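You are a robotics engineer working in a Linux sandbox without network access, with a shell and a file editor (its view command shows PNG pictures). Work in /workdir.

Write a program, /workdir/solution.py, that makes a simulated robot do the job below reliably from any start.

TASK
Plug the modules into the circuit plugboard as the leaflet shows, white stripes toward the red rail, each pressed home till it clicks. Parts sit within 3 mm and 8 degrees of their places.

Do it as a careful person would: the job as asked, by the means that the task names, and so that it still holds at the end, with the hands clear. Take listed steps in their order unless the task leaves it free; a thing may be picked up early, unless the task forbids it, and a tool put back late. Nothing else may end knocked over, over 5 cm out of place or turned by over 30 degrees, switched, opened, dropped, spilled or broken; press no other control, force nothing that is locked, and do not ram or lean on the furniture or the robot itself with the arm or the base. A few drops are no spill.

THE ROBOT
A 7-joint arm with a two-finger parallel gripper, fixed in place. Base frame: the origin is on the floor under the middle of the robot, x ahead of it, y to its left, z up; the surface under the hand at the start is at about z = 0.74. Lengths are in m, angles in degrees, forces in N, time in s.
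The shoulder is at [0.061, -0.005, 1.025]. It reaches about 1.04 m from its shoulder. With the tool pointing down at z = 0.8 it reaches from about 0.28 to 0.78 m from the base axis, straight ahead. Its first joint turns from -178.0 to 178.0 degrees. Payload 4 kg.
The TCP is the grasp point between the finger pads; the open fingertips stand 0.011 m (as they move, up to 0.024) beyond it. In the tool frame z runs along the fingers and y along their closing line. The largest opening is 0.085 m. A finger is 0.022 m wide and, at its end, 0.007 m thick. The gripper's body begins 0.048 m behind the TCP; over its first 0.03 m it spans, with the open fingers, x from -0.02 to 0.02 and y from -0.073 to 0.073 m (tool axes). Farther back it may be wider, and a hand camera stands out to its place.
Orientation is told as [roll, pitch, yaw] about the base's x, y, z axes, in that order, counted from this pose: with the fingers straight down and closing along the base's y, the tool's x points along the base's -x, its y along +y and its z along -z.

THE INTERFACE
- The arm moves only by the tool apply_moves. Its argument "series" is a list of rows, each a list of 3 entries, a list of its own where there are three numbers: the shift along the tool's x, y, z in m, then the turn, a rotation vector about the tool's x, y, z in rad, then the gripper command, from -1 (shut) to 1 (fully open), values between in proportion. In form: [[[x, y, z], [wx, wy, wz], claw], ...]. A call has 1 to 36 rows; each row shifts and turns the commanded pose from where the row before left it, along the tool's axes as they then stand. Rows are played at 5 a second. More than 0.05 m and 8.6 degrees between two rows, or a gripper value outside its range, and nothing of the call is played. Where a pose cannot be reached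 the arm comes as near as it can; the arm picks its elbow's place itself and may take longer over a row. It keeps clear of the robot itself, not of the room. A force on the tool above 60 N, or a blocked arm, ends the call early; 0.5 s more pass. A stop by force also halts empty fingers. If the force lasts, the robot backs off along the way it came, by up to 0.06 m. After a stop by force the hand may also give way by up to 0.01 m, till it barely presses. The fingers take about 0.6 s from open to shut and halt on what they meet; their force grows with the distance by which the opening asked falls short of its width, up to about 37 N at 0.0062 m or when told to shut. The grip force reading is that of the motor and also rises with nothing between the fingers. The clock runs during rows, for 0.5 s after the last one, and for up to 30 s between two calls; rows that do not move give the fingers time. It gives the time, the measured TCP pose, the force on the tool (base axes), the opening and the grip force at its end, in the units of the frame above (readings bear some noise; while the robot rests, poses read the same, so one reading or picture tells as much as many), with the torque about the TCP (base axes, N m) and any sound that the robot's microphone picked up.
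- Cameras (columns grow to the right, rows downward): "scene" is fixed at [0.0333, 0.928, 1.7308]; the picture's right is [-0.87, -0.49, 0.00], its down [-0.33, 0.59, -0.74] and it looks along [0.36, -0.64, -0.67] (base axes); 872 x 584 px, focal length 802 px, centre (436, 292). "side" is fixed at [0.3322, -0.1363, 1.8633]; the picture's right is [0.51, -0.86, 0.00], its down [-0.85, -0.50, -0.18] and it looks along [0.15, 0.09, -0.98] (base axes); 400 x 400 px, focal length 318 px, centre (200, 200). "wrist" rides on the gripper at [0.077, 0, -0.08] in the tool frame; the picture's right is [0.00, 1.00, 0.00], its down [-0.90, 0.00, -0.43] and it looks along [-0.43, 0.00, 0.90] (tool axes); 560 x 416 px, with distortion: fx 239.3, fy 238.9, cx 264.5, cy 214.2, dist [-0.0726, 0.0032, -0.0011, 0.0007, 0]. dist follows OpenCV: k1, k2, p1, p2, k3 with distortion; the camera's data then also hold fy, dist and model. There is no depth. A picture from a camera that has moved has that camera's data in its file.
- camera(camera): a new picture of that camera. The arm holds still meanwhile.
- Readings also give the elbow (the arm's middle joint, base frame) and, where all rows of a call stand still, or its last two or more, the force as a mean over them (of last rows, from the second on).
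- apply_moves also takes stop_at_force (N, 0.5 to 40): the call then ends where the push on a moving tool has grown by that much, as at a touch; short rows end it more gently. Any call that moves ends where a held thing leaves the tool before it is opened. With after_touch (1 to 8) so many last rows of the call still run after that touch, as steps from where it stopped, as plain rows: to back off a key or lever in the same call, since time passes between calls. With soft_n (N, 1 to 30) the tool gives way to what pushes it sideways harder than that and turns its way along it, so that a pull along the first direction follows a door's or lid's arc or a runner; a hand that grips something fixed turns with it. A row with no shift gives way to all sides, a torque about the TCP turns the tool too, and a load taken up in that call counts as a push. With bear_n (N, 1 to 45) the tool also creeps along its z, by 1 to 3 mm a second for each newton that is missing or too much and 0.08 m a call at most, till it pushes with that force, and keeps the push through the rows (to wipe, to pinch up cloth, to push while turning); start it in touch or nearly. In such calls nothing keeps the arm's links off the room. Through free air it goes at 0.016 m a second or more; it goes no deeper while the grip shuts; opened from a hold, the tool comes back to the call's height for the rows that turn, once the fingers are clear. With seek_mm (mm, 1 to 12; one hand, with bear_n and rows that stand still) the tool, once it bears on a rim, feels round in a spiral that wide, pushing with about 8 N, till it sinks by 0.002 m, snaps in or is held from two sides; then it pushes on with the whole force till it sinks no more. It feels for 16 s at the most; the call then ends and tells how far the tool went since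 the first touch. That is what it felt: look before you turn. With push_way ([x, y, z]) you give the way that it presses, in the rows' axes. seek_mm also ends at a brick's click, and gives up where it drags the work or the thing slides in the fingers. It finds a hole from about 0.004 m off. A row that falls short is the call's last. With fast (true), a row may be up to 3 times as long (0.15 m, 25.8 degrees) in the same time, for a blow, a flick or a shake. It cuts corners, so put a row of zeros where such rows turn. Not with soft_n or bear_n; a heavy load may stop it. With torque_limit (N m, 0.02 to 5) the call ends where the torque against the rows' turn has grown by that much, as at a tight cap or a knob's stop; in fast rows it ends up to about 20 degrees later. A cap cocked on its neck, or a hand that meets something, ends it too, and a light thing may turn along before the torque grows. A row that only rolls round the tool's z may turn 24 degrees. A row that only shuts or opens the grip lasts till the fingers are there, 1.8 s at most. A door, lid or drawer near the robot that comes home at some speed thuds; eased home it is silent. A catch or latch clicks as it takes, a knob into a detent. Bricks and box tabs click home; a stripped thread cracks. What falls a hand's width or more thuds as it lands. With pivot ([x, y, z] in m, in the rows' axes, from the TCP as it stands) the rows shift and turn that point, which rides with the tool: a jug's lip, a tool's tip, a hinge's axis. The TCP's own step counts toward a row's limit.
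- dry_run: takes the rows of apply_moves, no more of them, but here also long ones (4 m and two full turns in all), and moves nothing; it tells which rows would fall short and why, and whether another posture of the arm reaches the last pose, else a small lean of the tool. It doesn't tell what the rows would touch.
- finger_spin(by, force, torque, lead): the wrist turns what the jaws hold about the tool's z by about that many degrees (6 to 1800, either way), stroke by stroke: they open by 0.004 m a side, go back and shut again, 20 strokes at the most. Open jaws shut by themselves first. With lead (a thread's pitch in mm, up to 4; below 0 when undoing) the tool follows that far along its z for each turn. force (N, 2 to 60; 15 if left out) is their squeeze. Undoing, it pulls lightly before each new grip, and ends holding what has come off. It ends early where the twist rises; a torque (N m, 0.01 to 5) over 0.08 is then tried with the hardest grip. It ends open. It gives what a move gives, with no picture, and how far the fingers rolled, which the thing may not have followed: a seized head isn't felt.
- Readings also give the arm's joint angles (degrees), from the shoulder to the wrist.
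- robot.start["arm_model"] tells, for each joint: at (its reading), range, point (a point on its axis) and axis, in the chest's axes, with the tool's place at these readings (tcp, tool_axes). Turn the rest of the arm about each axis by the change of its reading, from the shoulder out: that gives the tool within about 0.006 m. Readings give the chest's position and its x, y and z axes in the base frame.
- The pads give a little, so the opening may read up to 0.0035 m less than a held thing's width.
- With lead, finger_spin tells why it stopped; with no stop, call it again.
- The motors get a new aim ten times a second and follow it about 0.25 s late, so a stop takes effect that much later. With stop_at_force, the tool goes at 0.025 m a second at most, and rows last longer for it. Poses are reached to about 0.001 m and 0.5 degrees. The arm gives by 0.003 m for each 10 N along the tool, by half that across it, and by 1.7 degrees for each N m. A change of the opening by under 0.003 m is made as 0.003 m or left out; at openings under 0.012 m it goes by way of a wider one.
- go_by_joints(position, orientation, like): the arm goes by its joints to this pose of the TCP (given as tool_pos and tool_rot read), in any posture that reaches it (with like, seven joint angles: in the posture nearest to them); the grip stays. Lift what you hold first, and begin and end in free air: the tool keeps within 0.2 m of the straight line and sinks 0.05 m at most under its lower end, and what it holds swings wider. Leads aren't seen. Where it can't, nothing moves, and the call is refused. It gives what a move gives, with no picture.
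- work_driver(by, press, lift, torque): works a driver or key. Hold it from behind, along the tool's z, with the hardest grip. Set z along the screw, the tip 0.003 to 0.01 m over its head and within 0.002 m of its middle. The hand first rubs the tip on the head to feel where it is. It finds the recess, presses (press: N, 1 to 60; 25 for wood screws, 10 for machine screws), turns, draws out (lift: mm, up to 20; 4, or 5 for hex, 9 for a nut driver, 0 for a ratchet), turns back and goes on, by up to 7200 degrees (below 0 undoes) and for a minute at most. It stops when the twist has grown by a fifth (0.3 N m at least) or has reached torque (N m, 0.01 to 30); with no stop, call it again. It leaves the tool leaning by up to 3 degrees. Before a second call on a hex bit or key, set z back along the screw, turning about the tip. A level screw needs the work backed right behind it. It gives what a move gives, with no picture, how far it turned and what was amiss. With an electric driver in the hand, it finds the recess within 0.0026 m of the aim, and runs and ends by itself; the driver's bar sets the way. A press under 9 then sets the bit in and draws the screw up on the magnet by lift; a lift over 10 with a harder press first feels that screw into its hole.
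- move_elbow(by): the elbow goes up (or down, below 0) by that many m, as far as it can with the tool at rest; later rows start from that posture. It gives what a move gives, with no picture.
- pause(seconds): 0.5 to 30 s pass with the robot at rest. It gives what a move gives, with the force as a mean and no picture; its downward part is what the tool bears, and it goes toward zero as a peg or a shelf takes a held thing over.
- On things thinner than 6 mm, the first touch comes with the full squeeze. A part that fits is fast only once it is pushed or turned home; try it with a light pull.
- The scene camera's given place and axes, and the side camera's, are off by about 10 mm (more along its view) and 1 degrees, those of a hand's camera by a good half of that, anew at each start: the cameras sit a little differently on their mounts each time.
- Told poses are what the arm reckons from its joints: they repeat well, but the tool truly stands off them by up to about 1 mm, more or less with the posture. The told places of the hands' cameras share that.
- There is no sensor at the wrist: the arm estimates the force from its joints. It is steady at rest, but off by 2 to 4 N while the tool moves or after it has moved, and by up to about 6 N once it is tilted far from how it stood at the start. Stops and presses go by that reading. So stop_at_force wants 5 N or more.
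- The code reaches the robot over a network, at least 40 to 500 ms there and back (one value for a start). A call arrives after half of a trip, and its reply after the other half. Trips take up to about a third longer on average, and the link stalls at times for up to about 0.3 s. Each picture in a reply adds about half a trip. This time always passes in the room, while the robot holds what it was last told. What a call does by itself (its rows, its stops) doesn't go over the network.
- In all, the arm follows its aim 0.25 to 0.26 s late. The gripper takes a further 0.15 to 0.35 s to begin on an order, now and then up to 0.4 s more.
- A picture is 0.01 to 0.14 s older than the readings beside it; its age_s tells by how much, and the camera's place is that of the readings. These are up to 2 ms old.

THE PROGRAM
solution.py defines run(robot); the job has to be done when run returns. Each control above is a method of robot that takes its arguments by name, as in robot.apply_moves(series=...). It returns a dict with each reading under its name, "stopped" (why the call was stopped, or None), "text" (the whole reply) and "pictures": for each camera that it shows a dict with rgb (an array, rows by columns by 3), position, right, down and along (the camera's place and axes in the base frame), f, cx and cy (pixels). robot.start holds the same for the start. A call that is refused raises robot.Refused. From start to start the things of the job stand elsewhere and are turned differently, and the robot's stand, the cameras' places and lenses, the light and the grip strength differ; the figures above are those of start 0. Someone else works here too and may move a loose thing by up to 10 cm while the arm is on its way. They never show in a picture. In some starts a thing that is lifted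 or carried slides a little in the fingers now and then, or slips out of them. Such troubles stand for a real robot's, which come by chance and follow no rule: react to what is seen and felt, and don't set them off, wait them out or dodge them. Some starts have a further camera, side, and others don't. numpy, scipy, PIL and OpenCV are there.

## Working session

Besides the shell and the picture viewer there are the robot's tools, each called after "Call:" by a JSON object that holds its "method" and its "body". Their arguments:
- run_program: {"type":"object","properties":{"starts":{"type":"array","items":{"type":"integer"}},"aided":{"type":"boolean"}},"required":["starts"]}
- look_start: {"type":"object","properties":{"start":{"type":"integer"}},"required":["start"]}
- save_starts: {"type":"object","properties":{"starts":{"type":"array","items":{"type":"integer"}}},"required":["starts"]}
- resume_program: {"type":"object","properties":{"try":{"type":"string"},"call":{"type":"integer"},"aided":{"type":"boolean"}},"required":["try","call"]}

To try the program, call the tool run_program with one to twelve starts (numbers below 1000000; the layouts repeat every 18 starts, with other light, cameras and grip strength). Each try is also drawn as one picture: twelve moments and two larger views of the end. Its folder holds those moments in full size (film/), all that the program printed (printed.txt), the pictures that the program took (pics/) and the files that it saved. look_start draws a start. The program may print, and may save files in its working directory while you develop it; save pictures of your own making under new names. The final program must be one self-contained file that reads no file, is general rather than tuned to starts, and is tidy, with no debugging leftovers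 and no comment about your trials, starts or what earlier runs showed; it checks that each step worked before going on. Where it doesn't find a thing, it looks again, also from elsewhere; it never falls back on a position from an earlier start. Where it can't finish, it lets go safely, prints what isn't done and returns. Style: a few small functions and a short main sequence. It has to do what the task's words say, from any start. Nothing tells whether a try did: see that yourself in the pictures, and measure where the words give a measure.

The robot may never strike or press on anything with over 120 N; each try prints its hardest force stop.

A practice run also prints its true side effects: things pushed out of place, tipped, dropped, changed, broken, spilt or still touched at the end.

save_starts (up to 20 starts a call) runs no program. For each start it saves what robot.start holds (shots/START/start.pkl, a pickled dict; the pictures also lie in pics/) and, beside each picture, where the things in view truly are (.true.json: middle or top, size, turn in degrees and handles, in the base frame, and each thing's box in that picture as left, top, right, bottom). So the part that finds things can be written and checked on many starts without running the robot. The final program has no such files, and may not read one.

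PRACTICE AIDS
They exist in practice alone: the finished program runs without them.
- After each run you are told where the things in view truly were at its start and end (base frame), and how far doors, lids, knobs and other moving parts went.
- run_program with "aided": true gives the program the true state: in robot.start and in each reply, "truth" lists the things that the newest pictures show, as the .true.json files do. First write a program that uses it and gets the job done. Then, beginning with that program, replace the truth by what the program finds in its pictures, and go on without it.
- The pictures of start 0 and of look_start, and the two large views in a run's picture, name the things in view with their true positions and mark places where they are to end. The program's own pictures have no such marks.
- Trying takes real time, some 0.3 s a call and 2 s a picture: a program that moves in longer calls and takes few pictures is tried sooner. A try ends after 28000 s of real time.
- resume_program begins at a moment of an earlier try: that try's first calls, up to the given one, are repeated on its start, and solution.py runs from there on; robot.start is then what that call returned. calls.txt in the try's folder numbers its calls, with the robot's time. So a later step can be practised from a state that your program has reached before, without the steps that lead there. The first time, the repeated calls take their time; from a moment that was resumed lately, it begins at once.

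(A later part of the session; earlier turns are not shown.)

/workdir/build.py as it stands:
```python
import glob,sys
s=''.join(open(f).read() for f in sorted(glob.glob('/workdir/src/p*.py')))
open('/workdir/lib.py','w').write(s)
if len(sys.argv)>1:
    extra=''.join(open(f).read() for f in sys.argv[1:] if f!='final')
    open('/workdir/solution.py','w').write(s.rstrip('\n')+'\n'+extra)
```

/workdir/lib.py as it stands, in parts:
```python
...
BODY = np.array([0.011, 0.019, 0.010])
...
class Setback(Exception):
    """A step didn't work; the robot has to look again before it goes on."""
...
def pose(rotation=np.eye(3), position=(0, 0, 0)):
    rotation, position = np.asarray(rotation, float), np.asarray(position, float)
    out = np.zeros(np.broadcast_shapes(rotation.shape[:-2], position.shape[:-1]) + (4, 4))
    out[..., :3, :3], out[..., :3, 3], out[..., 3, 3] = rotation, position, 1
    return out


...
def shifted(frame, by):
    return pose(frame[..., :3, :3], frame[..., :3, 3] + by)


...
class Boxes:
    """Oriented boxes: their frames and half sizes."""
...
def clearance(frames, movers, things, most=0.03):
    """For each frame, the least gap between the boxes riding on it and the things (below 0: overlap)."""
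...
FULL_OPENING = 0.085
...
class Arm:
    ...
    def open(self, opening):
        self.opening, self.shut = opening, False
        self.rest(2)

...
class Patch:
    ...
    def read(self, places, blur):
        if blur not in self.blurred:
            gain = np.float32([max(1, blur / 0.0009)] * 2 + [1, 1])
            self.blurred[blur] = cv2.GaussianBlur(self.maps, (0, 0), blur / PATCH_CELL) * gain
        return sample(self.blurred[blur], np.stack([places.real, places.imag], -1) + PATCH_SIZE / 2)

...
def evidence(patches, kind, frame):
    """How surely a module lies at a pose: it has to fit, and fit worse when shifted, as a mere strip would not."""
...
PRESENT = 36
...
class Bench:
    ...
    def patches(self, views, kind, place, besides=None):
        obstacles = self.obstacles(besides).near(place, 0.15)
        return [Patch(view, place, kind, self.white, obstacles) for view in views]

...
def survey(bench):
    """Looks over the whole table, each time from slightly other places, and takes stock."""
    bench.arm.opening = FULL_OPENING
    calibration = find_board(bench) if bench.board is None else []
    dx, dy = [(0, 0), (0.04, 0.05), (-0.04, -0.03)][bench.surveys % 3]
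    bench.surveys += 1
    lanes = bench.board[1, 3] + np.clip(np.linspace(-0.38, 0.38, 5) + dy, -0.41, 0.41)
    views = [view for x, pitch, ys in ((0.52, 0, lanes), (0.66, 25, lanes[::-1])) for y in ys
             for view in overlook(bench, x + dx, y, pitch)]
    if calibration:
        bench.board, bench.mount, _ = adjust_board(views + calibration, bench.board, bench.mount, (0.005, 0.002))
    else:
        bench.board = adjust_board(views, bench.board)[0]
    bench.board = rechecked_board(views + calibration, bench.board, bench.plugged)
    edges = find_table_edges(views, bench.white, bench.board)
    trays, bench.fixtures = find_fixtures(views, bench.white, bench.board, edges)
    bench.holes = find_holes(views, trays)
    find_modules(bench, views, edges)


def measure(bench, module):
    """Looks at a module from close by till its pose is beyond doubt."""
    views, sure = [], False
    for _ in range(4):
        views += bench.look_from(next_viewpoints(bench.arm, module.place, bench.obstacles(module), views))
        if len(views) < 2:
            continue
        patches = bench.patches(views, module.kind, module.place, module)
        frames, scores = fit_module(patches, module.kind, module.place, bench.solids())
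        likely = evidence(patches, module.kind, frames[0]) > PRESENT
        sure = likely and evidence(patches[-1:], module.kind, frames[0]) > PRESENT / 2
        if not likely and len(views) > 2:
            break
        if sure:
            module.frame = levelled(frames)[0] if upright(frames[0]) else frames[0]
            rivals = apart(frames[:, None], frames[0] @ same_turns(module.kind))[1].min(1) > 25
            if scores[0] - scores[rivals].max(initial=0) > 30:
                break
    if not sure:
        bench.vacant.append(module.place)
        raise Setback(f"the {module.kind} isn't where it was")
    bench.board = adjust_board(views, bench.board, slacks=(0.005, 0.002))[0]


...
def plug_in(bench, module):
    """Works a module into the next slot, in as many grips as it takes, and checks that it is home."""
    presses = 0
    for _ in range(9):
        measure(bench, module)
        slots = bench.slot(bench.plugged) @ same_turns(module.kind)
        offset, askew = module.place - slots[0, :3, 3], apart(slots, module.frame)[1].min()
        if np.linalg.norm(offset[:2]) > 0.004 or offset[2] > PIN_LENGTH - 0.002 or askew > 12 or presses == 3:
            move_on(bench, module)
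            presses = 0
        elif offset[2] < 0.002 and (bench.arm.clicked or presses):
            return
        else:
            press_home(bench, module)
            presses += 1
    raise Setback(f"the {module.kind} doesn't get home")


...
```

Call:
{"method": "resume_program", "body": {"try": "018_start51", "call": 308, "aided": true}}

```text
start 51: the program ran to its end; ended at 540 s after 55 calls; force stops 0; side effects: none; picture: runs/020_start51/film.png
truly, at the start (base frame, m): circuit plugboard middle [0.66, 0.063, 0.755], turned -89.0 degrees; fuse module middle [0.595, 0.325, 0.766], turned -90.0 degrees; link module middle [0.595, -0.25, 0.765], turned -90.0 degrees; link module middle [0.665, -0.185, 0.765], turned -90.0 degrees; blue resistor module middle [0.525, 0.39, 0.766], turned -90.0 degrees; red lamp module middle [0.671, 0.5, 0.768], turned -164.0 degrees; diode module middle [0.385, 0.533, 0.758], turned 75.0 degrees; beige resistor module middle [0.45, -0.111, 0.751], turned 15.0 degrees; yellow lamp module middle [0.525, 0.325, 0.769], turned -90.0 degrees; link module middle [0.595, -0.185, 0.765], turned -90.0 degrees; beige resistor module middle [0.543, 0.567, 0.751], turned 147.0 degrees; green lamp module middle [0.571, -0.118, 0.762], turned -90.0 degrees; diode module middle [0.466, -0.344, 0.762], turned 179.0 degrees; blue resistor module middle [0.525, -0.25, 0.766], turned -90.0 degrees; orange lamp module middle [0.557, 0.253, 0.762], turned -104.0 degrees; right module tray middle [0.615, -0.25, 0.75], turned -90.0 degrees
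truly, at the end (base frame, m): circuit plugboard middle [0.66, 0.063, 0.755], turned -89.0 degrees; fuse module middle [0.716, 0.18, 0.775], turned 91.0 degrees; link module middle [0.595, -0.25, 0.765], turned -90.0 degrees; link module middle [0.658, 0.179, 0.774], turned -89.0 degrees; blue resistor module middle [0.659, 0.121, 0.775], turned -89.0 degrees; red lamp module middle [0.601, 0.12, 0.778], turned -89.0 degrees; diode module middle [0.385, 0.533, 0.758], turned 75.0 degrees; beige resistor module middle [0.45, -0.111, 0.751], turned 15.0 degrees; yellow lamp module middle [0.602, 0.062, 0.778], turned -89.0 degrees; link module middle [0.717, 0.122, 0.774], turned -89.0 degrees; beige resistor module middle [0.66, 0.063, 0.775], turned 91.0 degrees; green lamp module middle [0.571, -0.118, 0.762], turned -90.0 degrees; diode module middle [0.466, -0.344, 0.762], turned -179.0 degrees; blue resistor module middle [0.525, -0.25, 0.766], turned -90.0 degrees; orange lamp module middle [0.557, 0.253, 0.762], turned -104.0 degrees; right module tray middle [0.615, -0.25, 0.75], turned -90.0 degrees
```

```bash
cd /workdir && head -24 runs/020_start51/log.txt | cut -c1-240; python3 summ.py runs/020_start51
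```

```text
plug_in call 0 ======== step 7 beige resistor t=0
    2 t458 2 {} [0.4807 0.5395 0.8358] F [1.3, 1.1, -1.5] gap 0.0849 0.0   
measure calls 0-6 pics 1-2 cpu 0.7 beige resistor [0.5761 0.6175 0.7509] yaw 131 tilt 90 ERR [ 0.2  0.2 -0.1] -41 -0 ev [102, 95] off slot [-83.5 554.2 -29.4]
drag_out call 6 DRAG
    9 t470 7 {'stop_at_force': 6} [0.5761 0.6168 0.7881] F [-0.3, -1.5, -0.5] gap 0.0 31.9   
    10 t474 15 {'bear_n': 6} [0.5764 0.57   0.7882] F [1.7, 2.1, 5.4] gap 0.0 31.8   
    11 t475 2 {} [0.5761 0.5654 0.8141] F [-0.2, -2.2, -3.0] gap 0.0 33.3   
measure calls 11-17 pics 3-4 cpu 0.7 beige resistor [0.5763 0.5715 0.7508] yaw -129 tilt 90 ERR [-0.6  0.1 -0.3] 58 -0 ev [100, 96] off slot [-83.2 508.1 -29.5]
take call 17 w0.038 flaw 0.6 L20 at [0.5729 0.5718 0.769 ]
    21 t489 7 {'stop_at_force': 8} [0.5731 0.5716 0.7691] F [-0.7, -0.2, -0.5] gap 0.0529 0.1   
    22 t491 2 {} [0.573  0.5715 0.769 ] F [-0.9, -0.5, -0.2] gap 0.038 41.3   
    23 t493 5 {} [0.5732 0.5711 0.8041] F [-1.2, -1.0, 0.0] gap 0.038 41.5   
take calls 17-23 pics 5-5 cpu 0.1 ev [85]
put call 23 goal [0.41   0.0633 0.7546] tilt 122 L12 tool [0.41   0.0566 0.7719]
    25 t498 23 {} [0.4102 0.0561 0.8056] F [0.2, 0.4, -0.3] gap 0.038 41.3   
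    26 t500 6 {'stop_at_force': 12} [0.411  0.0563 0.7785] F [0.6, -0.2, -0.3] gap 0.038 41.3   
    27 t501 5 {'stop_at_force': 6} [0.4107 0.056  0.7714] F [0.1, -1.0, 2.3] gap 0.038 42.1   
    28 t503 2 {} [0.4107 0.0561 0.7695] F [-0.4, -0.4, -1.6] gap 0.0515 0.1   
measure calls 29-35 pics 6-7 cpu 0.7 beige resistor [0.4105 0.072  0.751 ] yaw 120 tilt 90 ERR [-0.5 -0.   0.1] 30 0 ev [88, 87] off slot [-249.1    8.6  -29.3]
take call 35 w0.038 flaw 1.3 L30 at [0.4106 0.0581 0.7688]
    39 t513 8 {'stop_at_force': 8} [0.4106 0.0583 0.7685] F [0.7, -0.8, -3.7] gap 0.0515 0.1   
    40 t515 2 {} [0.4101 0.0583 0.7686] F [1.9, 0.2, -2.8] gap 0.038 41.9   
    41 t517 5 {} [0.4106 0.0582 0.8036] F [1.1, -0.6, -4.4] gap 0.038 41.8   
take calls 35-41 pics 8-8 cpu 0.0 ev [88]
## runs/020_start51
7.beige c0 t0: m95 DRAG m96 T38L20 >table122 m87 T38L30 >slotL60 h snap m96
  end 55 calls 11 pics 540.2 s, cpu 7
```

```bash
cd /workdir && grep -h "measure calls.*fuse" runs/015*/log.txt runs/018*/log.txt | grep -E "off slot \[ *-?[0-2]\.[0-9]* +-?[0-2]\.[0-9]* " | grep -o "ev \[[^]]*\]" | tr '\n' ' '; python3 - <<'EOF'
def sub(path, old, new, count=1):
    s=open(path).read()
    assert s.count(old)>=1, (path, old)
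    open(path,'w').write(s.replace(old,new,count))
sub('src/p7_look.py','''def measure(bench, module):
    """Looks at a module from close by till its pose is beyond doubt."""
    views, sure = [], False
''','''def measure(bench, module):
    """Looks at a module from close by till its pose is beyond doubt. One that has just clicked needs less proof."""
    views, sure, enough = [], False, PRESENT / 2 if bench.arm.clicked else PRESENT
    bench.arm.opening = FULL_OPENING
''')
sub('src/p7_look.py','''frames[0]) > PRESENT
        sure = likely and evidence(patches[-1:], module.kind, frames[0]) > PRESENT / 2''','''frames[0]) > enough
        sure = likely and evidence(patches[-1:], module.kind, frames[0]) > enough / 2''')
sub('src/p7_look.py','''    if calibration:
        bench.board, bench.mount''','''    if len(views) < 4:
        raise Setback("the table can't be overlooked")
    if calibration:
        bench.board, bench.mount''')
sub('src/p8_act.py','''    presses = 0
    for _ in range(9):''','''    presses, bench.arm.clicked = 0, False
    for _ in range(9):''')
EOF
python3 build.py devlog.py; python3 - <<'EOF'
import lib as L, numpy as np
print(L.clearance(L.shifted(np.zeros((0,4,4)),L.UP),L.Boxes(L.pose()[None],L.BODY[None]),L.TABLE_BOXES))
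EOF
```

```text
ev [73, 73] ev [33, 42, 44, 46] ev [61, 63] ev [64, 69] ev [53, 33] ev [57, 62] ev [71, 73] ev [51, 42] ev [64, 61] ev [68, 71] ev [57, 64] ev [56, 55] ev [58, 65] ev [53, 58] ev [61, 66] ev [68, 70] ev [62, 65] ev [55, 65] ev [73, 74] ev [39, 48] ev [45, 46] ev [62, 60] []
```

Call:
{"method": "run_program", "body": {"starts": [37,38,39,43,44,45,50,53,54,56,61,64], "aided": true}}

```text
start 37: the program ran to its end; ended at 769 s after 528 calls; force stops 0; side effects: none; picture: runs/021_start37/film.png
truly, at the start (base frame, m): circuit plugboard middle [0.615, -0.04, 0.755], turned -91.0 degrees; fuse module middle [0.785, 0.188, 0.758], turned -1.0 degrees; link module middle [0.776, -0.306, 0.76], turned 180.0 degrees; link module middle [0.665, -0.285, 0.765], turned -90.0 degrees; blue resistor module middle [0.497, 0.399, 0.765], turned -10.0 degrees; red lamp module middle [0.665, 0.225, 0.769], turned -90.0 degrees; diode module middle [0.525, 0.355, 0.766], turned -90.0 degrees; beige resistor module middle [0.376, -0.216, 0.751], turned -176.0 degrees; yellow lamp module middle [0.525, 0.225, 0.769], turned -90.0 degrees; link module middle [0.595, -0.285, 0.765], turned -90.0 degrees; beige resistor module middle [0.669, 0.413, 0.762], turned -90.0 degrees; green lamp module middle [0.577, -0.49, 0.752], turned -88.0 degrees; diode module middle [0.525, -0.415, 0.766], turned -90.0 degrees; blue resistor module middle [0.525, -0.35, 0.766], turned -90.0 degrees; orange lamp module middle [0.595, 0.29, 0.769], turned -90.0 degrees; right module tray middle [0.615, -0.35, 0.75], turned -90.0 degrees
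truly, at the end (base frame, m): circuit plugboard middle [0.613, -0.042, 0.755], turned -91.0 degrees; fuse module middle [0.674, 0.073, 0.775], turned -91.0 degrees; link module middle [0.67, -0.101, 0.774], turned 89.0 degrees; link module middle [0.616, 0.074, 0.774], turned -91.0 degrees; blue resistor module middle [0.611, -0.158, 0.775], turned -91.0 degrees; red lamp module middle [0.557, 0.018, 0.778], turned -91.0 degrees; diode module middle [0.672, -0.043, 0.775], turned -91.0 degrees; beige resistor module middle [0.612, -0.1, 0.775], turned -91.0 degrees; yellow lamp module middle [0.556, -0.04, 0.778], turned -91.0 degrees; link module middle [0.673, 0.015, 0.774], turned -91.0 degrees; beige resistor module middle [0.614, -0.042, 0.775], turned -91.0 degrees; green lamp module middle [0.554, -0.098, 0.778], turned -91.0 degrees; diode module middle [0.669, -0.159, 0.775], turned -91.0 degrees; blue resistor module middle [0.615, 0.016, 0.775], turned 89.0 degrees; orange lamp module middle [0.553, -0.156, 0.778], turned -91.0 degrees; right module tray middle [0.615, -0.35, 0.75], turned -90.0 degrees

start 38: the program ran to its end; ended at 1082 s after 646 calls; force stops 1, the hardest at 60 N; side effects: none; picture: runs/021_start38/film.png
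truly, at the start (base frame, m): circuit plugboard middle [0.683, 0.024, 0.755], turned -95.0 degrees; fuse module middle [0.647, 0.287, 0.766], turned -91.0 degrees; link module middle [0.645, -0.3, 0.765], turned -90.0 degrees; link module middle [0.827, -0.264, 0.752], turned -4.0 degrees; blue resistor module middle [0.579, 0.354, 0.766], turned -91.0 degrees; red lamp module middle [0.635, 0.237, 0.76], turned -92.0 degrees; diode module middle [0.568, 0.47, 0.756], turned 100.0 degrees; beige resistor module middle [0.442, -0.42, 0.751], turned 169.0 degrees; yellow lamp module middle [0.577, 0.289, 0.769], turned -91.0 degrees; link module middle [0.655, -0.15, 0.759], turned 150.0 degrees; beige resistor module middle [0.65, 0.417, 0.766], turned 89.0 degrees; green lamp module middle [0.606, -0.415, 0.767], turned 58.0 degrees; diode module middle [0.575, -0.365, 0.766], turned -90.0 degrees; blue resistor module middle [0.489, -0.359, 0.751], turned 101.0 degrees; orange lamp module middle [0.678, 0.468, 0.76], turned 89.0 degrees
truly, at the end (base frame, m): circuit plugboard middle [0.683, 0.024, 0.755], turned -95.0 degrees; fuse module middle [0.751, 0.135, 0.775], turned -95.0 degrees; link module middle [0.693, 0.14, 0.774], turned -95.0 degrees; link module middle [0.746, 0.077, 0.774], turned -95.0 degrees; blue resistor module middle [0.688, 0.082, 0.775], turned 85.0 degrees; red lamp module middle [0.63, 0.087, 0.778], turned -95.0 degrees; diode module middle [0.732, -0.096, 0.775], turned -95.0 degrees; beige resistor module middle [0.679, -0.034, 0.775], turned -95.0 degrees; yellow lamp module middle [0.626, 0.029, 0.778], turned -95.0 degrees; link module middle [0.737, -0.039, 0.774], turned 85.0 degrees; beige resistor module middle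 [0.683, 0.024, 0.775], turned 85.0 degrees; green lamp module middle [0.621, -0.029, 0.778], turned -95.0 degrees; diode module middle [0.741, 0.019, 0.775], turned -95.0 degrees; blue resistor module middle [0.674, -0.092, 0.775], turned -95.0 degrees; orange lamp module middle [0.616, -0.087, 0.778], turned -95.0 degrees; right module tray middle [0.665, -0.3, 0.75], turned -90.0 degrees
Step 10: the beige resistor isn't where it was.

start 39: the program ran to its end; ended at 753 s after 504 calls; force stops 0; side effects: none; picture: runs/021_start39/film.png
truly, at the start (base frame, m): circuit plugboard middle [0.678, 0.011, 0.755], turned -95.0 degrees; fuse module middle [0.652, 0.26, 0.766], turned -91.0 degrees; link module middle [0.645, -0.3, 0.765], turned -90.0 degrees; link module middle [0.715, -0.235, 0.765], turned -90.0 degrees; blue resistor module middle [0.582, 0.325, 0.766], turned -91.0 degrees; red lamp module middle [0.722, 0.259, 0.769], turned -91.0 degrees; diode module middle [0.551, 0.448, 0.762], turned 89.0 degrees; beige resistor module middle [0.457, -0.17, 0.751], turned 65.0 degrees; yellow lamp module middle [0.582, 0.26, 0.769], turned -91.0 degrees; link module middle [0.843, -0.254, 0.758], turned 180.0 degrees; beige resistor module middle [0.698, 0.491, 0.758], turned -111.0 degrees; green lamp module middle [0.658, -0.419, 0.761], turned 90.0 degrees; diode module middle [0.575, -0.365, 0.766], turned -90.0 degrees; blue resistor module middle [0.575, -0.3, 0.766], turned -90.0 degrees; orange lamp module middle [0.652, 0.325, 0.769], turned -91.0 degrees; left module tray middle [0.672, 0.324, 0.75], turned -91.0 degrees
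truly, at the end (base frame, m): circuit plugboard middle [0.678, 0.011, 0.755], turned -95.0 degrees; fuse module middle [0.745, 0.122, 0.775], turned -95.0 degrees; link module middle [0.688, 0.127, 0.774], turned -95.0 degrees; link module middle [0.741, 0.064, 0.774], turned -95.0 degrees; blue resistor module middle [0.669, -0.105, 0.775], turned 85.0 degrees; red lamp module middle [0.625, 0.073, 0.778], turned -95.0 degrees; diode module middle [0.727, -0.109, 0.775], turned -95.0 degrees; beige resistor module middle [0.678, 0.011, 0.775], turned -95.0 degrees; yellow lamp module middle [0.62, 0.016, 0.778], turned -95.0 degrees; link module middle [0.731, -0.052, 0.775], turned -95.0 degrees; beige resistor module middle [0.673, -0.047, 0.775], turned -95.0 degrees; green lamp module middle [0.616, -0.042, 0.778], turned -95.0 degrees; diode module middle [0.736, 0.006, 0.775], turned -95.0 degrees; blue resistor module middle [0.683, 0.069, 0.775], turned -95.0 degrees; orange lamp module middle [0.611, -0.1, 0.778], turned -95.0 degrees; right module tray middle [0.665, -0.3, 0.75], turned -90.0 degrees

start 43: the program ran to its end; ended at 1256 s after 654 calls; force stops 0; side effects: none; picture: runs/021_start43/film.png
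truly, at the start (base frame, m): circuit plugboard middle [0.601, 0.068, 0.755], turned -91.0 degrees; fuse module middle [0.595, 0.325, 0.766], turned -90.0 degrees; link module middle [0.765, -0.185, 0.762], turned -180.0 degrees; link module middle [0.665, -0.185, 0.765], turned -90.0 degrees; blue resistor module middle [0.525, 0.39, 0.766], turned -90.0 degrees; red lamp module middle [0.785, 0.304, 0.757], turned -15.0 degrees; diode module middle [0.471, 0.499, 0.764], turned 160.0 degrees; beige resistor module middle [0.525, -0.185, 0.766], turned 90.0 degrees; yellow lamp module middle [0.525, 0.325, 0.769], turned -90.0 degrees; link module middle [0.552, -0.135, 0.76], turned 90.0 degrees; beige resistor module middle [0.624, 0.502, 0.757], turned 88.0 degrees; green lamp module middle [0.587, -0.417, 0.76], turned -38.0 degrees; diode module middle [0.525, -0.315, 0.766], turned -90.0 degrees; blue resistor module middle [0.525, -0.25, 0.766], turned -90.0 degrees; orange lamp module middle [0.595, 0.39, 0.769], turned -90.0 degrees; right module tray middle [0.615, -0.25, 0.75], turned -90.0 degrees
truly, at the end (base frame, m): circuit plugboard middle [0.6, 0.066, 0.755], turned -91.0 degrees; fuse module middle [0.66, 0.18, 0.775], turned -91.0 degrees; link module middle [0.657, 0.006, 0.774], turned -91.0 degrees; link module middle [0.603, 0.182, 0.774], turned -91.0 degrees; blue resistor module middle [0.601, 0.124, 0.775], turned 89.0 degrees; red lamp module middle [0.543, 0.125, 0.778], turned -91.0 degrees; diode module middle [0.658, 0.064, 0.775], turned -91.0 degrees; beige resistor module middle [0.599, 0.008, 0.775], turned 89.0 degrees; yellow lamp module middle [0.542, 0.067, 0.778], turned -91.0 degrees; link module middle [0.659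, 0.122, 0.775], turned 89.0 degrees; beige resistor module middle [0.6, 0.066, 0.775], turned 89.0 degrees; green lamp module middle [0.541, 0.009, 0.778], turned -91.0 degrees; diode module middle [0.655, -0.052, 0.775], turned -91.0 degrees; blue resistor module middle [0.597, -0.05, 0.775], turned -91.0 degrees; orange lamp module middle [0.539, -0.049, 0.778], turned -91.0 degrees; right module tray middle [0.615, -0.25, 0.75], turned -90.0 degrees
truly, parts that move: black player clock key slides from 0 (shut) to 3 (open) mm: -0 at the start, -0 to -0 on the way, -0 at the end
Step 3: the arm didn't get through (stopped in row 12: the held thing left the tool; the commanded pose is now the measured one).
Step 10: no beige resistor is to be seen.
Step 11: the arm didn't get through (stopped in row 18: the held thing left the tool; the commanded pose is now the measured one).

start 44: the program ran to its end; ended at 893 s after 540 calls; force stops 0; side effects: none; picture: runs/021_start44/film.png
truly, at the start (base frame, m): circuit plugboard middle [0.647, 0.023, 0.755], turned -87.0 degrees; fuse module middle [0.604, 0.274, 0.766], turned -89.0 degrees; link module middle [0.614, -0.412, 0.757], turned 91.0 degrees; link module middle [0.598, -0.185, 0.76], turned -90.0 degrees; blue resistor module middle [0.533, 0.338, 0.766], turned -89.0 degrees; red lamp module middle [0.674, 0.275, 0.769], turned -89.0 degrees; diode module middle [0.532, 0.403, 0.766], turned -89.0 degrees; beige resistor module middle [0.481, -0.462, 0.759], turned 168.0 degrees; yellow lamp module middle [0.534, 0.273, 0.769], turned -89.0 degrees; link module middle [0.595, -0.235, 0.765], turned -90.0 degrees; beige resistor module middle [0.596, 0.475, 0.76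], turned 91.0 degrees; green lamp module middle [0.782, -0.227, 0.756], turned 0.0 degrees; diode module middle [0.525, -0.365, 0.766], turned -90.0 degrees; blue resistor module middle [0.413, -0.371, 0.751], turned -177.0 degrees; orange lamp module middle [0.603, 0.339, 0.769], turned -89.0 degrees; left module tray middle [0.623, 0.34, 0.75], turned -89.0 degrees
truly, at the end (base frame, m): circuit plugboard middle [0.646, 0.023, 0.755], turned -88.0 degrees; fuse module middle [0.699, 0.141, 0.775], turned -88.0 degrees; link module middle [0.702, 0.083, 0.774], turned -88.0 degrees; link module middle [0.706, -0.033, 0.775], turned -88.0 degrees; blue resistor module middle [0.644, 0.081, 0.775], turned -88.0 degrees; red lamp module middle [0.585, 0.078, 0.778], turned -88.0 degrees; diode module middle [0.709, -0.091, 0.775], turned -88.0 degrees; beige resistor module middle [0.646, 0.023, 0.775], turned -88.0 degrees; yellow lamp module middle [0.588, 0.02, 0.778], turned -88.0 degrees; link module middle [0.641, 0.139, 0.774], turned -88.0 degrees; beige resistor module middle [0.648, -0.035, 0.775], turned -88.0 degrees; green lamp module middle [0.59, -0.038, 0.778], turned -88.0 degrees; diode module middle [0.704, 0.025, 0.775], turned -88.0 degrees; blue resistor module middle [0.651, -0.093, 0.775], turned -88.0 degrees; orange lamp module middle [0.593, -0.096, 0.778], turned -88.0 degrees; right module tray middle [0.615, -0.3, 0.75], turned -90.0 degrees
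truly, parts that move: sandwich press switch turns from -7 (shut) to 7 (open) degrees: -7 at the start, -7 to -7 on the way, -7 at the end

start 45: the program ran to its end; ended at 789 s after 523 calls; force stops 0; side effects: none; picture: runs/021_start45/film.png
truly, at the start (base frame, m): circuit plugboard middle [0.611, -0.035, 0.755], turned -93.0 degrees; fuse module middle [0.762, 0.215, 0.764], turned 169.0 degrees; link module middle [0.582, -0.495, 0.752], turned 110.0 degrees; link module middle [0.665, -0.285, 0.765], turned -90.0 degrees; blue resistor module middle [0.402, 0.398, 0.751], turned -12.0 degrees; red lamp module middle [0.67, 0.221, 0.769], turned -91.0 degrees; diode module middle [0.517, 0.412, 0.762], turned -85.0 degrees; beige resistor module middle [0.419, -0.221, 0.751], turned 87.0 degrees; yellow lamp module middle [0.53, 0.223, 0.769], turned -91.0 degrees; link module middle [0.778, -0.303, 0.759], turned 0.0 degrees; beige resistor module middle [0.72, 0.485, 0.758], turned -19.0 degrees; green lamp module middle [0.595, -0.415, 0.769], turned 90.0 degrees; diode module middle [0.525, -0.415, 0.766], turned -90.0 degrees; blue resistor module middle [0.525, -0.35, 0.766], turned -90.0 degrees; orange lamp module middle [0.571, 0.172, 0.759], turned -91.0 degrees; right module tray middle [0.615, -0.35, 0.75], turned -90.0 degrees
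truly, at the end (base frame, m): circuit plugboard middle [0.61, -0.035, 0.755], turned -93.0 degrees; fuse module middle [0.675, 0.078, 0.775], turned 87.0 degrees; link module middle [0.672, 0.02, 0.774], turned 87.0 degrees; link module middle [0.618, 0.081, 0.774], turned -93.0 degrees; blue resistor module middle [0.604, -0.15, 0.775], turned -93.0 degrees; red lamp module middle [0.556, 0.027, 0.778], turned -93.0 degrees; diode module middle [0.662, -0.154, 0.775], turned -94.0 degrees; beige resistor module middle [0.611, -0.035, 0.775], turned -93.0 degrees; yellow lamp module middle [0.553, -0.031, 0.778], turned -93.0 degrees; link module middle [0.665, -0.096, 0.774], turned -93.0 degrees; beige resistor module middle [0.607, -0.092, 0.775], turned 87.0 degrees; green lamp module middle [0.549, -0.089, 0.778], turned -93.0 degrees; diode module middle [0.669, -0.038, 0.775], turned -93.0 degrees; blue resistor module middle [0.614, 0.023, 0.775], turned 87.0 degrees; orange lamp module middle [0.546, -0.147, 0.778], turned -93.0 degrees; right module tray middle [0.615, -0.35, 0.75], turned -90.0 degrees

start 50: the program ran to its end; ended at 1090 s after 674 calls; force stops 0; side effects: none; picture: runs/021_start50/film.png
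truly, at the start (base frame, m): circuit plugboard middle [0.606, -0.006, 0.755], turned -10.0 degrees; fuse module middle [0.595, 0.275, 0.766], turned -90.0 degrees; link module middle [0.577, -0.19, 0.764], turned 18.0 degrees; link module middle [0.665, -0.235, 0.765], turned -90.0 degrees; blue resistor module middle [0.525, 0.34, 0.766], turned -90.0 degrees; red lamp module middle [0.571, 0.226, 0.768], turned 170.0 degrees; diode module middle [0.408, 0.44, 0.751], turned 81.0 degrees; beige resistor module middle [0.396, -0.368, 0.751], turned -114.0 degrees; yellow lamp module middle [0.525, 0.275, 0.769], turned -90.0 degrees; link module middle [0.595, -0.235, 0.765], turned -90.0 degrees; beige resistor module middle [0.684, 0.525, 0.758], turned -43.0 degrees; green lamp module middle [0.675, -0.45, 0.752], turned -123.0 degrees; diode module middle [0.525, -0.365, 0.766], turned -90.0 degrees; blue resistor module middle [0.525, -0.3, 0.766], turned -90.0 degrees; orange lamp module middle [0.595, 0.34, 0.769], turned -90.0 degrees; right module tray middle [0.615, -0.3, 0.75], turned -90.0 degrees
truly, at the end (base frame, m): circuit plugboard middle [0.597, -0.009, 0.755], turned -10.0 degrees; fuse module middle [0.494, 0.069, 0.775], turned 170.0 degrees; link module middle [0.665, 0.038, 0.774], turned -10.0 degrees; link module middle [0.483, 0.012, 0.774], turned 170.0 degrees; blue resistor module middle [0.54, 0.001, 0.775], turned 170.0 degrees; red lamp module middle [0.53, -0.055, 0.778], turned -10.0 degrees; diode module middle [0.722, 0.028, 0.775], turned -10.0 degrees; beige resistor module middle [0.597, -0.009, 0.775], turned -10.0 degrees; yellow lamp module middle [0.587, -0.066, 0.778], turned -10.0 degrees; link module middle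 [0.551, 0.059, 0.774], turned -10.0 degrees; beige resistor module middle [0.654, -0.019, 0.775], turned 170.0 degrees; green lamp module middle [0.644, -0.077, 0.778], turned -10.0 degrees; diode module middle [0.608, 0.048, 0.775], turned -10.0 degrees; blue resistor module middle [0.711, -0.03, 0.775], turned -10.0 degrees; orange lamp module middle [0.701, -0.086, 0.778], turned -10.0 degrees; right module tray middle [0.614, -0.3, 0.75], turned -90.0 degrees
Step 10: the arm didn't get through (stopped in row 19: the held thing left the tool; the commanded pose is now the measured one).

start 53: the program ran to its end; ended at 1338 s after 758 calls; force stops 0; side effects: none; picture: runs/021_start53/film.png
truly, at the start (base frame, m): circuit plugboard middle [0.691, 0.067, 0.755], turned -90.0 degrees; fuse module middle [0.683, 0.507, 0.76], turned 90.0 degrees; link module middle [0.805, -0.13, 0.762], turned -177.0 degrees; link module middle [0.715, -0.185, 0.765], turned -90.0 degrees; blue resistor module middle [0.575, 0.39, 0.766], turned -90.0 degrees; red lamp module middle [0.802, 0.28, 0.76], turned 180.0 degrees; diode module middle [0.474, 0.491, 0.751], turned 103.0 degrees; beige resistor module middle [0.524, -0.13, 0.762], turned 168.0 degrees; yellow lamp module middle [0.575, 0.325, 0.769], turned -90.0 degrees; link module middle [0.645, -0.185, 0.765], turned -90.0 degrees; beige resistor module middle [0.645, 0.564, 0.751], turned 59.0 degrees; green lamp module middle [0.636, -0.375, 0.762], turned -89.0 degrees; diode module middle [0.474, -0.327, 0.751], turned -174.0 degrees; blue resistor module middle [0.575, -0.25, 0.766], turned -90.0 degrees; orange lamp module middle [0.62, 0.275, 0.767], turned 110.0 degrees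; right module tray middle [0.665, -0.25, 0.75], turned -90.0 degrees
truly, at the end (base frame, m): circuit plugboard middle [0.689, 0.067, 0.755], turned -90.0 degrees; fuse module middle [0.748, 0.183, 0.775], turned 90.0 degrees; link module middle [0.748, 0.009, 0.774], turned -90.0 degrees; link module middle [0.69, 0.183, 0.774], turned -90.0 degrees; blue resistor module middle [0.69, -0.049, 0.775], turned 90.0 degrees; red lamp module middle [0.632, 0.125, 0.778], turned -90.0 degrees; diode module middle [0.748, 0.067, 0.775], turned -90.0 degrees; beige resistor module middle [0.69, 0.067, 0.775], turned 90.0 degrees; yellow lamp module middle [0.632, 0.067, 0.778], turned -90.0 degrees; link module middle [0.748, 0.125, 0.774], turned -90.0 degrees; beige resistor module middle [0.69, 0.009, 0.775], turned -90.0 degrees; green lamp module middle [0.632, 0.009, 0.778], turned -90.0 degrees; diode module middle [0.748, -0.049, 0.775], turned -90.0 degrees; blue resistor module middle [0.69, 0.125, 0.775], turned -90.0 degrees; orange lamp module middle [0.632, -0.049, 0.778], turned -90.0 degrees; right module tray middle [0.666, -0.244, 0.75], turned -90.0 degrees
truly, parts that move: sandwich press switch turns from -7 (shut) to 7 (open) degrees: -7 at the start, -7 to -7 on the way, -7 at the end
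Step 13: no blue resistor is to be seen.

start 54: the program ran to its end; ended at 943 s after 655 calls; force stops 0; side effects: none; picture: runs/021_start54/film.png
truly, at the start (base frame, m): circuit plugboard middle [0.622, -0.017, 0.755], turned -88.0 degrees; fuse module middle [0.595, 0.225, 0.766], turned -90.0 degrees; link module middle [0.595, -0.35, 0.765], turned -90.0 degrees; link module middle [0.568, -0.205, 0.759], turned 172.0 degrees; blue resistor module middle [0.476, 0.393, 0.764], turned 174.0 degrees; red lamp module middle [0.778, 0.239, 0.755], turned 0.0 degrees; diode module middle [0.525, 0.355, 0.766], turned -90.0 degrees; beige resistor module middle [0.514, -0.212, 0.752], turned 85.0 degrees; yellow lamp module middle [0.525, 0.225, 0.769], turned -90.0 degrees; link module middle [0.605, -0.471, 0.756], turned -96.0 degrees; beige resistor module middle [0.668, 0.406, 0.764], turned 112.0 degrees; green lamp module middle [0.595, -0.415, 0.769], turned 90.0 degrees; diode module middle [0.525, -0.415, 0.766], turned -90.0 degrees; blue resistor module middle [0.525, -0.35, 0.766], turned -90.0 degrees; orange lamp module middle [0.631, 0.483, 0.751], turned 48.0 degrees; right module tray middle [0.615, -0.35, 0.75], turned -90.0 degrees
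truly, at the end (base frame, m): circuit plugboard middle [0.622, -0.017, 0.755], turned -88.0 degrees; fuse module middle [0.677, 0.101, 0.775], turned -88.0 degrees; link module middle [0.619, 0.099, 0.774], turned 92.0 degrees; link module middle [0.682, -0.073, 0.774], turned -88.0 degrees; blue resistor module middle [0.621, 0.041, 0.775], turned 92.0 degrees; red lamp module middle [0.562, 0.039, 0.778], turned -88.0 degrees; diode module middle [0.68, -0.015, 0.775], turned -88.0 degrees; beige resistor module middle [0.624, -0.075, 0.775], turned -88.0 degrees; yellow lamp module middle [0.564, -0.019, 0.778], turned -88.0 degrees; link module middle [0.679, 0.043, 0.774], turned -88.0 degrees; beige resistor module middle [0.622, -0.017, 0.775], turned 92.0 degrees; green lamp module middle [0.566, -0.077, 0.778], turned -88.0 degrees; diode module middle [0.684, -0.131, 0.775], turned -88.0 degrees; blue resistor module middle [0.626, -0.133, 0.775], turned 92.0 degrees; orange lamp module middle [0.568, -0.135, 0.778], turned -88.0 degrees; left module tray middle [0.615, 0.29, 0.75], turned -90.0 degrees
Step 4: the arm didn't get through (stopped in row 7: the held thing left the tool; the commanded pose is now the measured one).
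Step 11: the link isn't under the fingers.
Step 11: the arm didn't get through (stopped in row 17: the held thing left the tool; the commanded pose is now the measured one).

start 56: the program ran to its end; ended at 1873 s after 1067 calls; force stops 1, the hardest at 60 N; side effects: ci diode40 is still touched; picture: runs/021_start56/film.png
truly, at the start (base frame, m): circuit plugboard middle [0.683, 0.024, 0.755], turned -95.0 degrees; fuse module middle [0.647, 0.287, 0.766], turned -91.0 degrees; link module middle [0.645, -0.3, 0.765], turned -90.0 degrees; link module middle [0.827, -0.264, 0.752], turned -4.0 degrees; blue resistor module middle [0.579, 0.354, 0.766], turned -91.0 degrees; red lamp module middle [0.635, 0.237, 0.76], turned -92.0 degrees; diode module middle [0.568, 0.47, 0.756], turned 100.0 degrees; beige resistor module middle [0.442, -0.42, 0.751], turned 169.0 degrees; yellow lamp module middle [0.577, 0.289, 0.769], turned -91.0 degrees; link module middle [0.655, -0.15, 0.759], turned 150.0 degrees; beige resistor module middle [0.65, 0.417, 0.766], turned 89.0 degrees; green lamp module middle [0.606, -0.415, 0.767], turned 58.0 degrees; diode module middle [0.575, -0.365, 0.766], turned -90.0 degrees; blue resistor module middle [0.489, -0.359, 0.751], turned 101.0 degrees; orange lamp module middle [0.678, 0.468, 0.76], turned 89.0 degrees
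truly, at the end (base frame, m): circuit plugboard middle [0.597, 0.157, 0.767], turned 30.0 degrees; fuse module middle [0.467, 0.148, 0.786], turned 30.0 degrees; link module middle [0.496, 0.098, 0.781], turned 30.0 degrees; link module middle [0.518, 0.177, 0.787], turned 30.0 degrees; blue resistor module middle [0.547, 0.127, 0.784], turned -150.0 degrees; red lamp module middle [0.576, 0.077, 0.784], turned 30.0 degrees; diode module middle [0.568, 0.47, 0.756], turned -106.0 degrees; beige resistor module middle [0.647, 0.185, 0.789], turned 30.0 degrees; yellow lamp module middle [0.626, 0.106, 0.786], turned 30.0 degrees; link module middle [0.618, 0.235, 0.792], turned 30.0 degrees; beige resistor module middle [0.597, 0.156, 0.787], turned -150.0 degrees; green lamp module middle [0.676, 0.134, 0.789], turned 30.0 degrees; diode module middle [0.392, 0.339, 0.8], turned -13.0 degrees; blue resistor module middle [0.395, 0.011, 0.751], turned 37.0 degrees; orange lamp module middle [0.727, 0.163, 0.791], turned 30.0 degrees; left module tray middle [0.669, 0.351, 0.75], turned -91.0 degrees
truly, parts that move: sandwich press switch turns from -7 (shut) to 7 (open) degrees: -7 at the start, -7 to -7 on the way, -7 at the end; black player clock key slides from 0 (shut) to 3 (open) mm: -0 at the start, -0 to -0 on the way, -0 at the end
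Step 11: no link is to be seen.
Step 11: the link isn't where it was.
Step 11: the link isn't where it was.
Step 11: no link is to be seen.
Step 13: the arm didn't get through (stopped in row 6: the held thing left the tool; the commanded pose is now the measured one).
Step 13: the blue resistor doesn't find its holes.
Step 14: the diode isn't where it was.
Step 14: the diode doesn't find its holes.
Step 14: the arm didn't get through (it fell short).
Step 14: the arm didn't get through (it fell short).
Step 14: the arm didn't get through (it fell short).
Step 14: the arm didn't get through (it fell short).
Step 14: the arm didn't get through (it fell short).
Step 14: the arm didn't get through (stopped in row 2: the force on the tool passed its limit at 60 N (the readings are from after the stop); the commanded pose is now the measured one).
The hand isn't parked: the arm didn't get through (it fell short).
Not done: the diode in column 5, row 1.

start 61: the program ran to its end; ended at 977 s after 590 calls; force stops 1, the hardest at 60 N; side effects: none; picture: runs/021_start61/film.png
truly, at the start (base frame, m): circuit plugboard middle [0.601, 0.068, 0.755], turned -91.0 degrees; fuse module middle [0.595, 0.325, 0.766], turned -90.0 degrees; link module middle [0.765, -0.185, 0.762], turned -180.0 degrees; link module middle [0.665, -0.185, 0.765], turned -90.0 degrees; blue resistor module middle [0.525, 0.39, 0.766], turned -90.0 degrees; red lamp module middle [0.785, 0.304, 0.757], turned -15.0 degrees; diode module middle [0.471, 0.499, 0.764], turned 160.0 degrees; beige resistor module middle [0.525, -0.185, 0.766], turned 90.0 degrees; yellow lamp module middle [0.525, 0.325, 0.769], turned -90.0 degrees; link module middle [0.552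, -0.135, 0.76], turned 90.0 degrees; beige resistor module middle [0.624, 0.502, 0.757], turned 88.0 degrees; green lamp module middle [0.587, -0.417, 0.76], turned -38.0 degrees; diode module middle [0.525, -0.315, 0.766], turned -90.0 degrees; blue resistor module middle [0.525, -0.25, 0.766], turned -90.0 degrees; orange lamp module middle [0.595, 0.39, 0.769], turned -90.0 degrees
truly, at the end (base frame, m): circuit plugboard middle [0.601, 0.068, 0.755], turned -92.0 degrees; fuse module middle [0.662, 0.182, 0.775], turned 88.0 degrees; link module middle [0.657, 0.008, 0.774], turned 88.0 degrees; link module middle [0.604, 0.184, 0.774], turned -92.0 degrees; blue resistor module middle [0.598, -0.048, 0.775], turned -92.0 degrees; red lamp module middle [0.544, 0.127, 0.778], turned -92.0 degrees; diode module middle [0.656, -0.049, 0.775], turned -92.0 degrees; beige resistor module middle [0.601, 0.068, 0.775], turned 88.0 degrees; yellow lamp module middle [0.543, 0.069, 0.778], turned -92.0 degrees; link module middle [0.66, 0.124, 0.774], turned 88.0 degrees; beige resistor module middle [0.599, 0.01, 0.775], turned 88.0 degrees; green lamp module middle [0.541, 0.011, 0.778], turned -92.0 degrees; diode module middle [0.659, 0.066, 0.775], turned -92.0 degrees; blue resistor module middle [0.602, 0.126, 0.775], turned -92.0 degrees; orange lamp module middle [0.54, -0.046, 0.778], turned -92.0 degrees; right module tray middle [0.614, -0.25, 0.75], turned -90.0 degrees

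start 64: the program ran to its end; ended at 1051 s after 656 calls; force stops 1, the hardest at 67 N; side effects: none; picture: runs/021_start64/film.png
truly, at the start (base frame, m): circuit plugboard middle [0.599, 0.077, 0.755], turned -89.0 degrees; fuse module middle [0.597, 0.508, 0.764], turned 73.0 degrees; link module middle [0.584, -0.136, 0.76], turned 90.0 degrees; link module middle [0.665, -0.185, 0.765], turned -90.0 degrees; blue resistor module middle [0.534, 0.393, 0.766], turned -90.0 degrees; red lamp module middle [0.543, 0.25, 0.756], turned -87.0 degrees; diode module middle [0.534, 0.458, 0.766], turned -90.0 degrees; beige resistor module middle [0.496, -0.108, 0.752], turned 71.0 degrees; yellow lamp module middle [0.534, 0.328, 0.769], turned -90.0 degrees; link module middle [0.566, -0.365, 0.76], turned 90.0 degrees; beige resistor module middle [0.666, 0.511, 0.76], turned -90.0 degrees; green lamp module middle [0.625, -0.368, 0.76], turned -90.0 degrees; diode module middle [0.525, -0.315, 0.766], turned -90.0 degrees; blue resistor module middle [0.525, -0.25, 0.766], turned -90.0 degrees; orange lamp module middle [0.604, 0.393, 0.769], turned -90.0 degrees; right module tray middle [0.615, -0.25, 0.75], turned -90.0 degrees
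truly, at the end (base frame, m): circuit plugboard middle [0.594, 0.073, 0.755], turned -91.0 degrees; fuse module middle [0.654, 0.189, 0.775], turned 89.0 degrees; link module middle [0.652, 0.015, 0.774], turned -91.0 degrees; link module middle [0.596, 0.189, 0.774], turned -91.0 degrees; blue resistor module middle [0.593, -0.043, 0.775], turned 89.0 degrees; red lamp module middle [0.537, 0.132, 0.778], turned -91.0 degrees; diode module middle [0.651, -0.043, 0.775], turned -91.0 degrees; beige resistor module middle [0.593, 0.015, 0.777], turned -91.0 degrees; yellow lamp module middle [0.537, 0.074, 0.778], turned -91.0 degrees; link module middle [0.653, 0.131, 0.774], turned -91.0 degrees; beige resistor module middle [0.595, 0.073, 0.775], turned -91.0 degrees; green lamp module middle [0.536, 0.016, 0.778], turned -91.0 degrees; diode module middle [0.653, 0.073, 0.775], turned -91.0 degrees; blue resistor module middle [0.595, 0.131, 0.775], turned -91.0 degrees; orange lamp module middle [0.535, -0.042, 0.778], turned -91.0 degrees; right module tray middle [0.615, -0.25, 0.75], turned -90.0 degrees
Step 11: the link doesn't find its holes.
```

```bash
cd /workdir && ls && ls runs | tail -30 && wc -l src/*.py && python3 summ.py runs/021_start56 | head -150
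```

```text
build.py
cache
cal0.py
collect1.py
collect2.py
dev.py
devlog.py
geo.py
kin0.py
lib.py
lib_old.py
mem.log
mkresume.py
mont.py
mv.py
mv2.py
pics
replay.py
runs
shots
solution.py
solution_dev_bak.py
src
src_bak1
src_bak2
src_bak3
start0
summ.py
t0.txt
t1.py
t10.py
t11.py
t12.py
t13.py
t14.py
t15.py
t16.py
t17.py
t18.py
t19.py
t2.py
t20.py
t21.py
t22.py
t23.py
t24.py
t25.py
t26.py
t27.py
t28.py
t29.py
t3.py
t30.py
t31.out
t31.py
t32.py
t33.py
t34.py
t35.py
t36.py
t37.py
t38.py
t39.py
t4.py
t40.py
t41.py
t42.py
t43.py
t44.py
t45.py
t46.py
t47.py
t48.py
t5.py
t6.py
t7.py
t8.py
t9.py
v
015_start32
015_start35
016_start26
017_start26
018_start26
018_start32
018_start36
018_start40
018_start41
018_start42
018_start46
018_start47
018_start48
018_start49
018_start51
018_start52
019_start51
020_start51
021_start37
021_start38
021_start39
021_start43
021_start44
021_start45
021_start50
021_start53
021_start54
021_start56
021_start61
021_start64
  154 src/p1_base.py
  194 src/p2_arm.py
  175 src/p3_cam.py
  187 src/p4_scene.py
  252 src/p5_fit.py
  159 src/p6_plan.py
  206 src/p7_look.py
  228 src/p8_act.py
 1555 total
## runs/021_start56
  survey calls 0-45 pics 1-15 cpu 63.6 board [0.6835 0.0237 0.7693] -94.7 boxes 21 holes 8 modules 13/14
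1.link c45 t54: m89 T22 >slot h(-2,3,2°) snap m85
2.fuse c71 t121: m80 T22 >slot h snap m54
3.red c97 t158: m90 T42f12.7 >table90 m97 T38L40 >slotL50 h snap m110
4.blue c142 t242: m88 T22 >slot h snap m89
5.link c169 t295: m46 T38L36 >table122 m98 T38L30 >slotL60 h(-2,3,1°) snap m80
6.yellow c213 t367: m89 T22 >slot h snap m87
7.beige c239 t408: m53(n3) T22 >slot h snap m78
8.diode c268 t454: m99 T22 >slot h NOSNAP h h snap m93
9.green c302 t522: m107 T38 >slot h(-3,3,1°) snap m96
10.beige c328 t570: m97 T38L30 >slotL60 h(-2,4,2°) snap m71
  survey calls 357-387 pics 85-94 cpu 15.6 board [0.6793 0.0231 0.7693] -95.2 boxes 21 holes 14 modules 4/4
11.link c387 t661:
    SETBACK in measure call 396 pic 97: the link isn't where it was [13, 26]
  survey calls 397-427 pics 98-107 cpu 38.8 board [0.6789 0.0227 0.7693] -95.2 boxes 21 holes 14 modules 4/4
11.link c427 t717:
    SETBACK in measure call 436 pic 110: the link isn't where it was [-2, 4]
  survey calls 437-467 pics 111-120 cpu 26.3 board [0.679  0.023  0.7693] -95.2 boxes 21 holes 14 modules 3/4
  survey calls 468-498 pics 121-130 cpu 18.2 board [0.6791 0.0232 0.7693] -95.2 boxes 21 holes 14 modules 4/4
11.link c498 t843: m45 T22 >table90 m74(n3) T22L40(ev38) >trayL50 h h m86 T22 >slot h snap m87
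12.orange c565 t985: m79 T44f18.2L16 >table90L20 m79 T38 >table90 m93 T38L50 >slotL40 h NOSNAP h m92(E1.7)(z5.0) PRESS+snap m83
13.blue c642 t1139: m83 T38 >table90
    SETBACK in put call 656 pic 163: the arm didn't get through (stopped in row 6: the held thing left the tool; the commanded pose is now the measured one) []
  survey calls 659-689 pics 164-173 cpu 8.2 board [0.6547 0.0321 0.7693] -95.2 boxes 21 holes 14 modules 2/2
13.blue c689 t1196: m85 T38 >table90 m93 T38L30 >slotL60 h NOSNAP h h NOSNAP h h NOSNAP h h NOSNAP h h NOSNAP h
    SETBACK in put call 759 pic 189: the blue resistor doesn't find its holes []
  survey calls 765-795 pics 190-199 cpu 7.5 board [0.6129 0.2107 0.7693] -95.2 boxes 21 holes 14 modules 2/2
13.blue c795 t1402: m101 T22 >slot h NOSNAP h m90 T22 >slot h NOSNAP h(-2,3,0°) h snap m90
14.diode c850 t1518:
    SETBACK in measure call 859 pic 215: the diode isn't where it was [4, 0]
  survey calls 860-890 pics 216-225 cpu 6.2 board [0.5717 0.0385 0.7693] -95.0 boxes 21 holes 9 modules 1/1
14.diode c890 t1564: m107(E1.7) T22 >slot h(-2,8,16°) NOSNAP h(-1,-3,2°) h(0,0,5°) NOSNAP h h(1,2,6°) h(5,3,21°) h NOSNAP h m103 T22 >slot h NOSNAP h h NOSNAP h h NOSNAP h h NOSNAP h h NOSNAP h
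    SETBACK in put call 985 pic 249: the diode doesn't find its holes []
    SETBACK in free_hand call 995 pic 249: the arm didn't get through (it fell short) []
    SETBACK in free_hand call 1007 pic 249: the arm didn't get through (it fell short) []
    SETBACK in free_hand call 1019 pic 249: the arm didn't get through (it fell short) []
    SETBACK in free_hand call 1031 pic 249: the arm didn't get through (it fell short) []
    SETBACK in free_hand call 1043 pic 249: the arm didn't get through (it fell short) []
    SETBACK in free_hand call 1055 pic 249: the arm didn't get through (stopped in row 2: the force on the tool passed its limit at 60 N (the readings are from after the st
    SETBACK in free_hand call 1067 pic 249: the arm didn't get through (it fell short) []
  end 1067 calls 249 pics 1872.7 s, cpu 260
```

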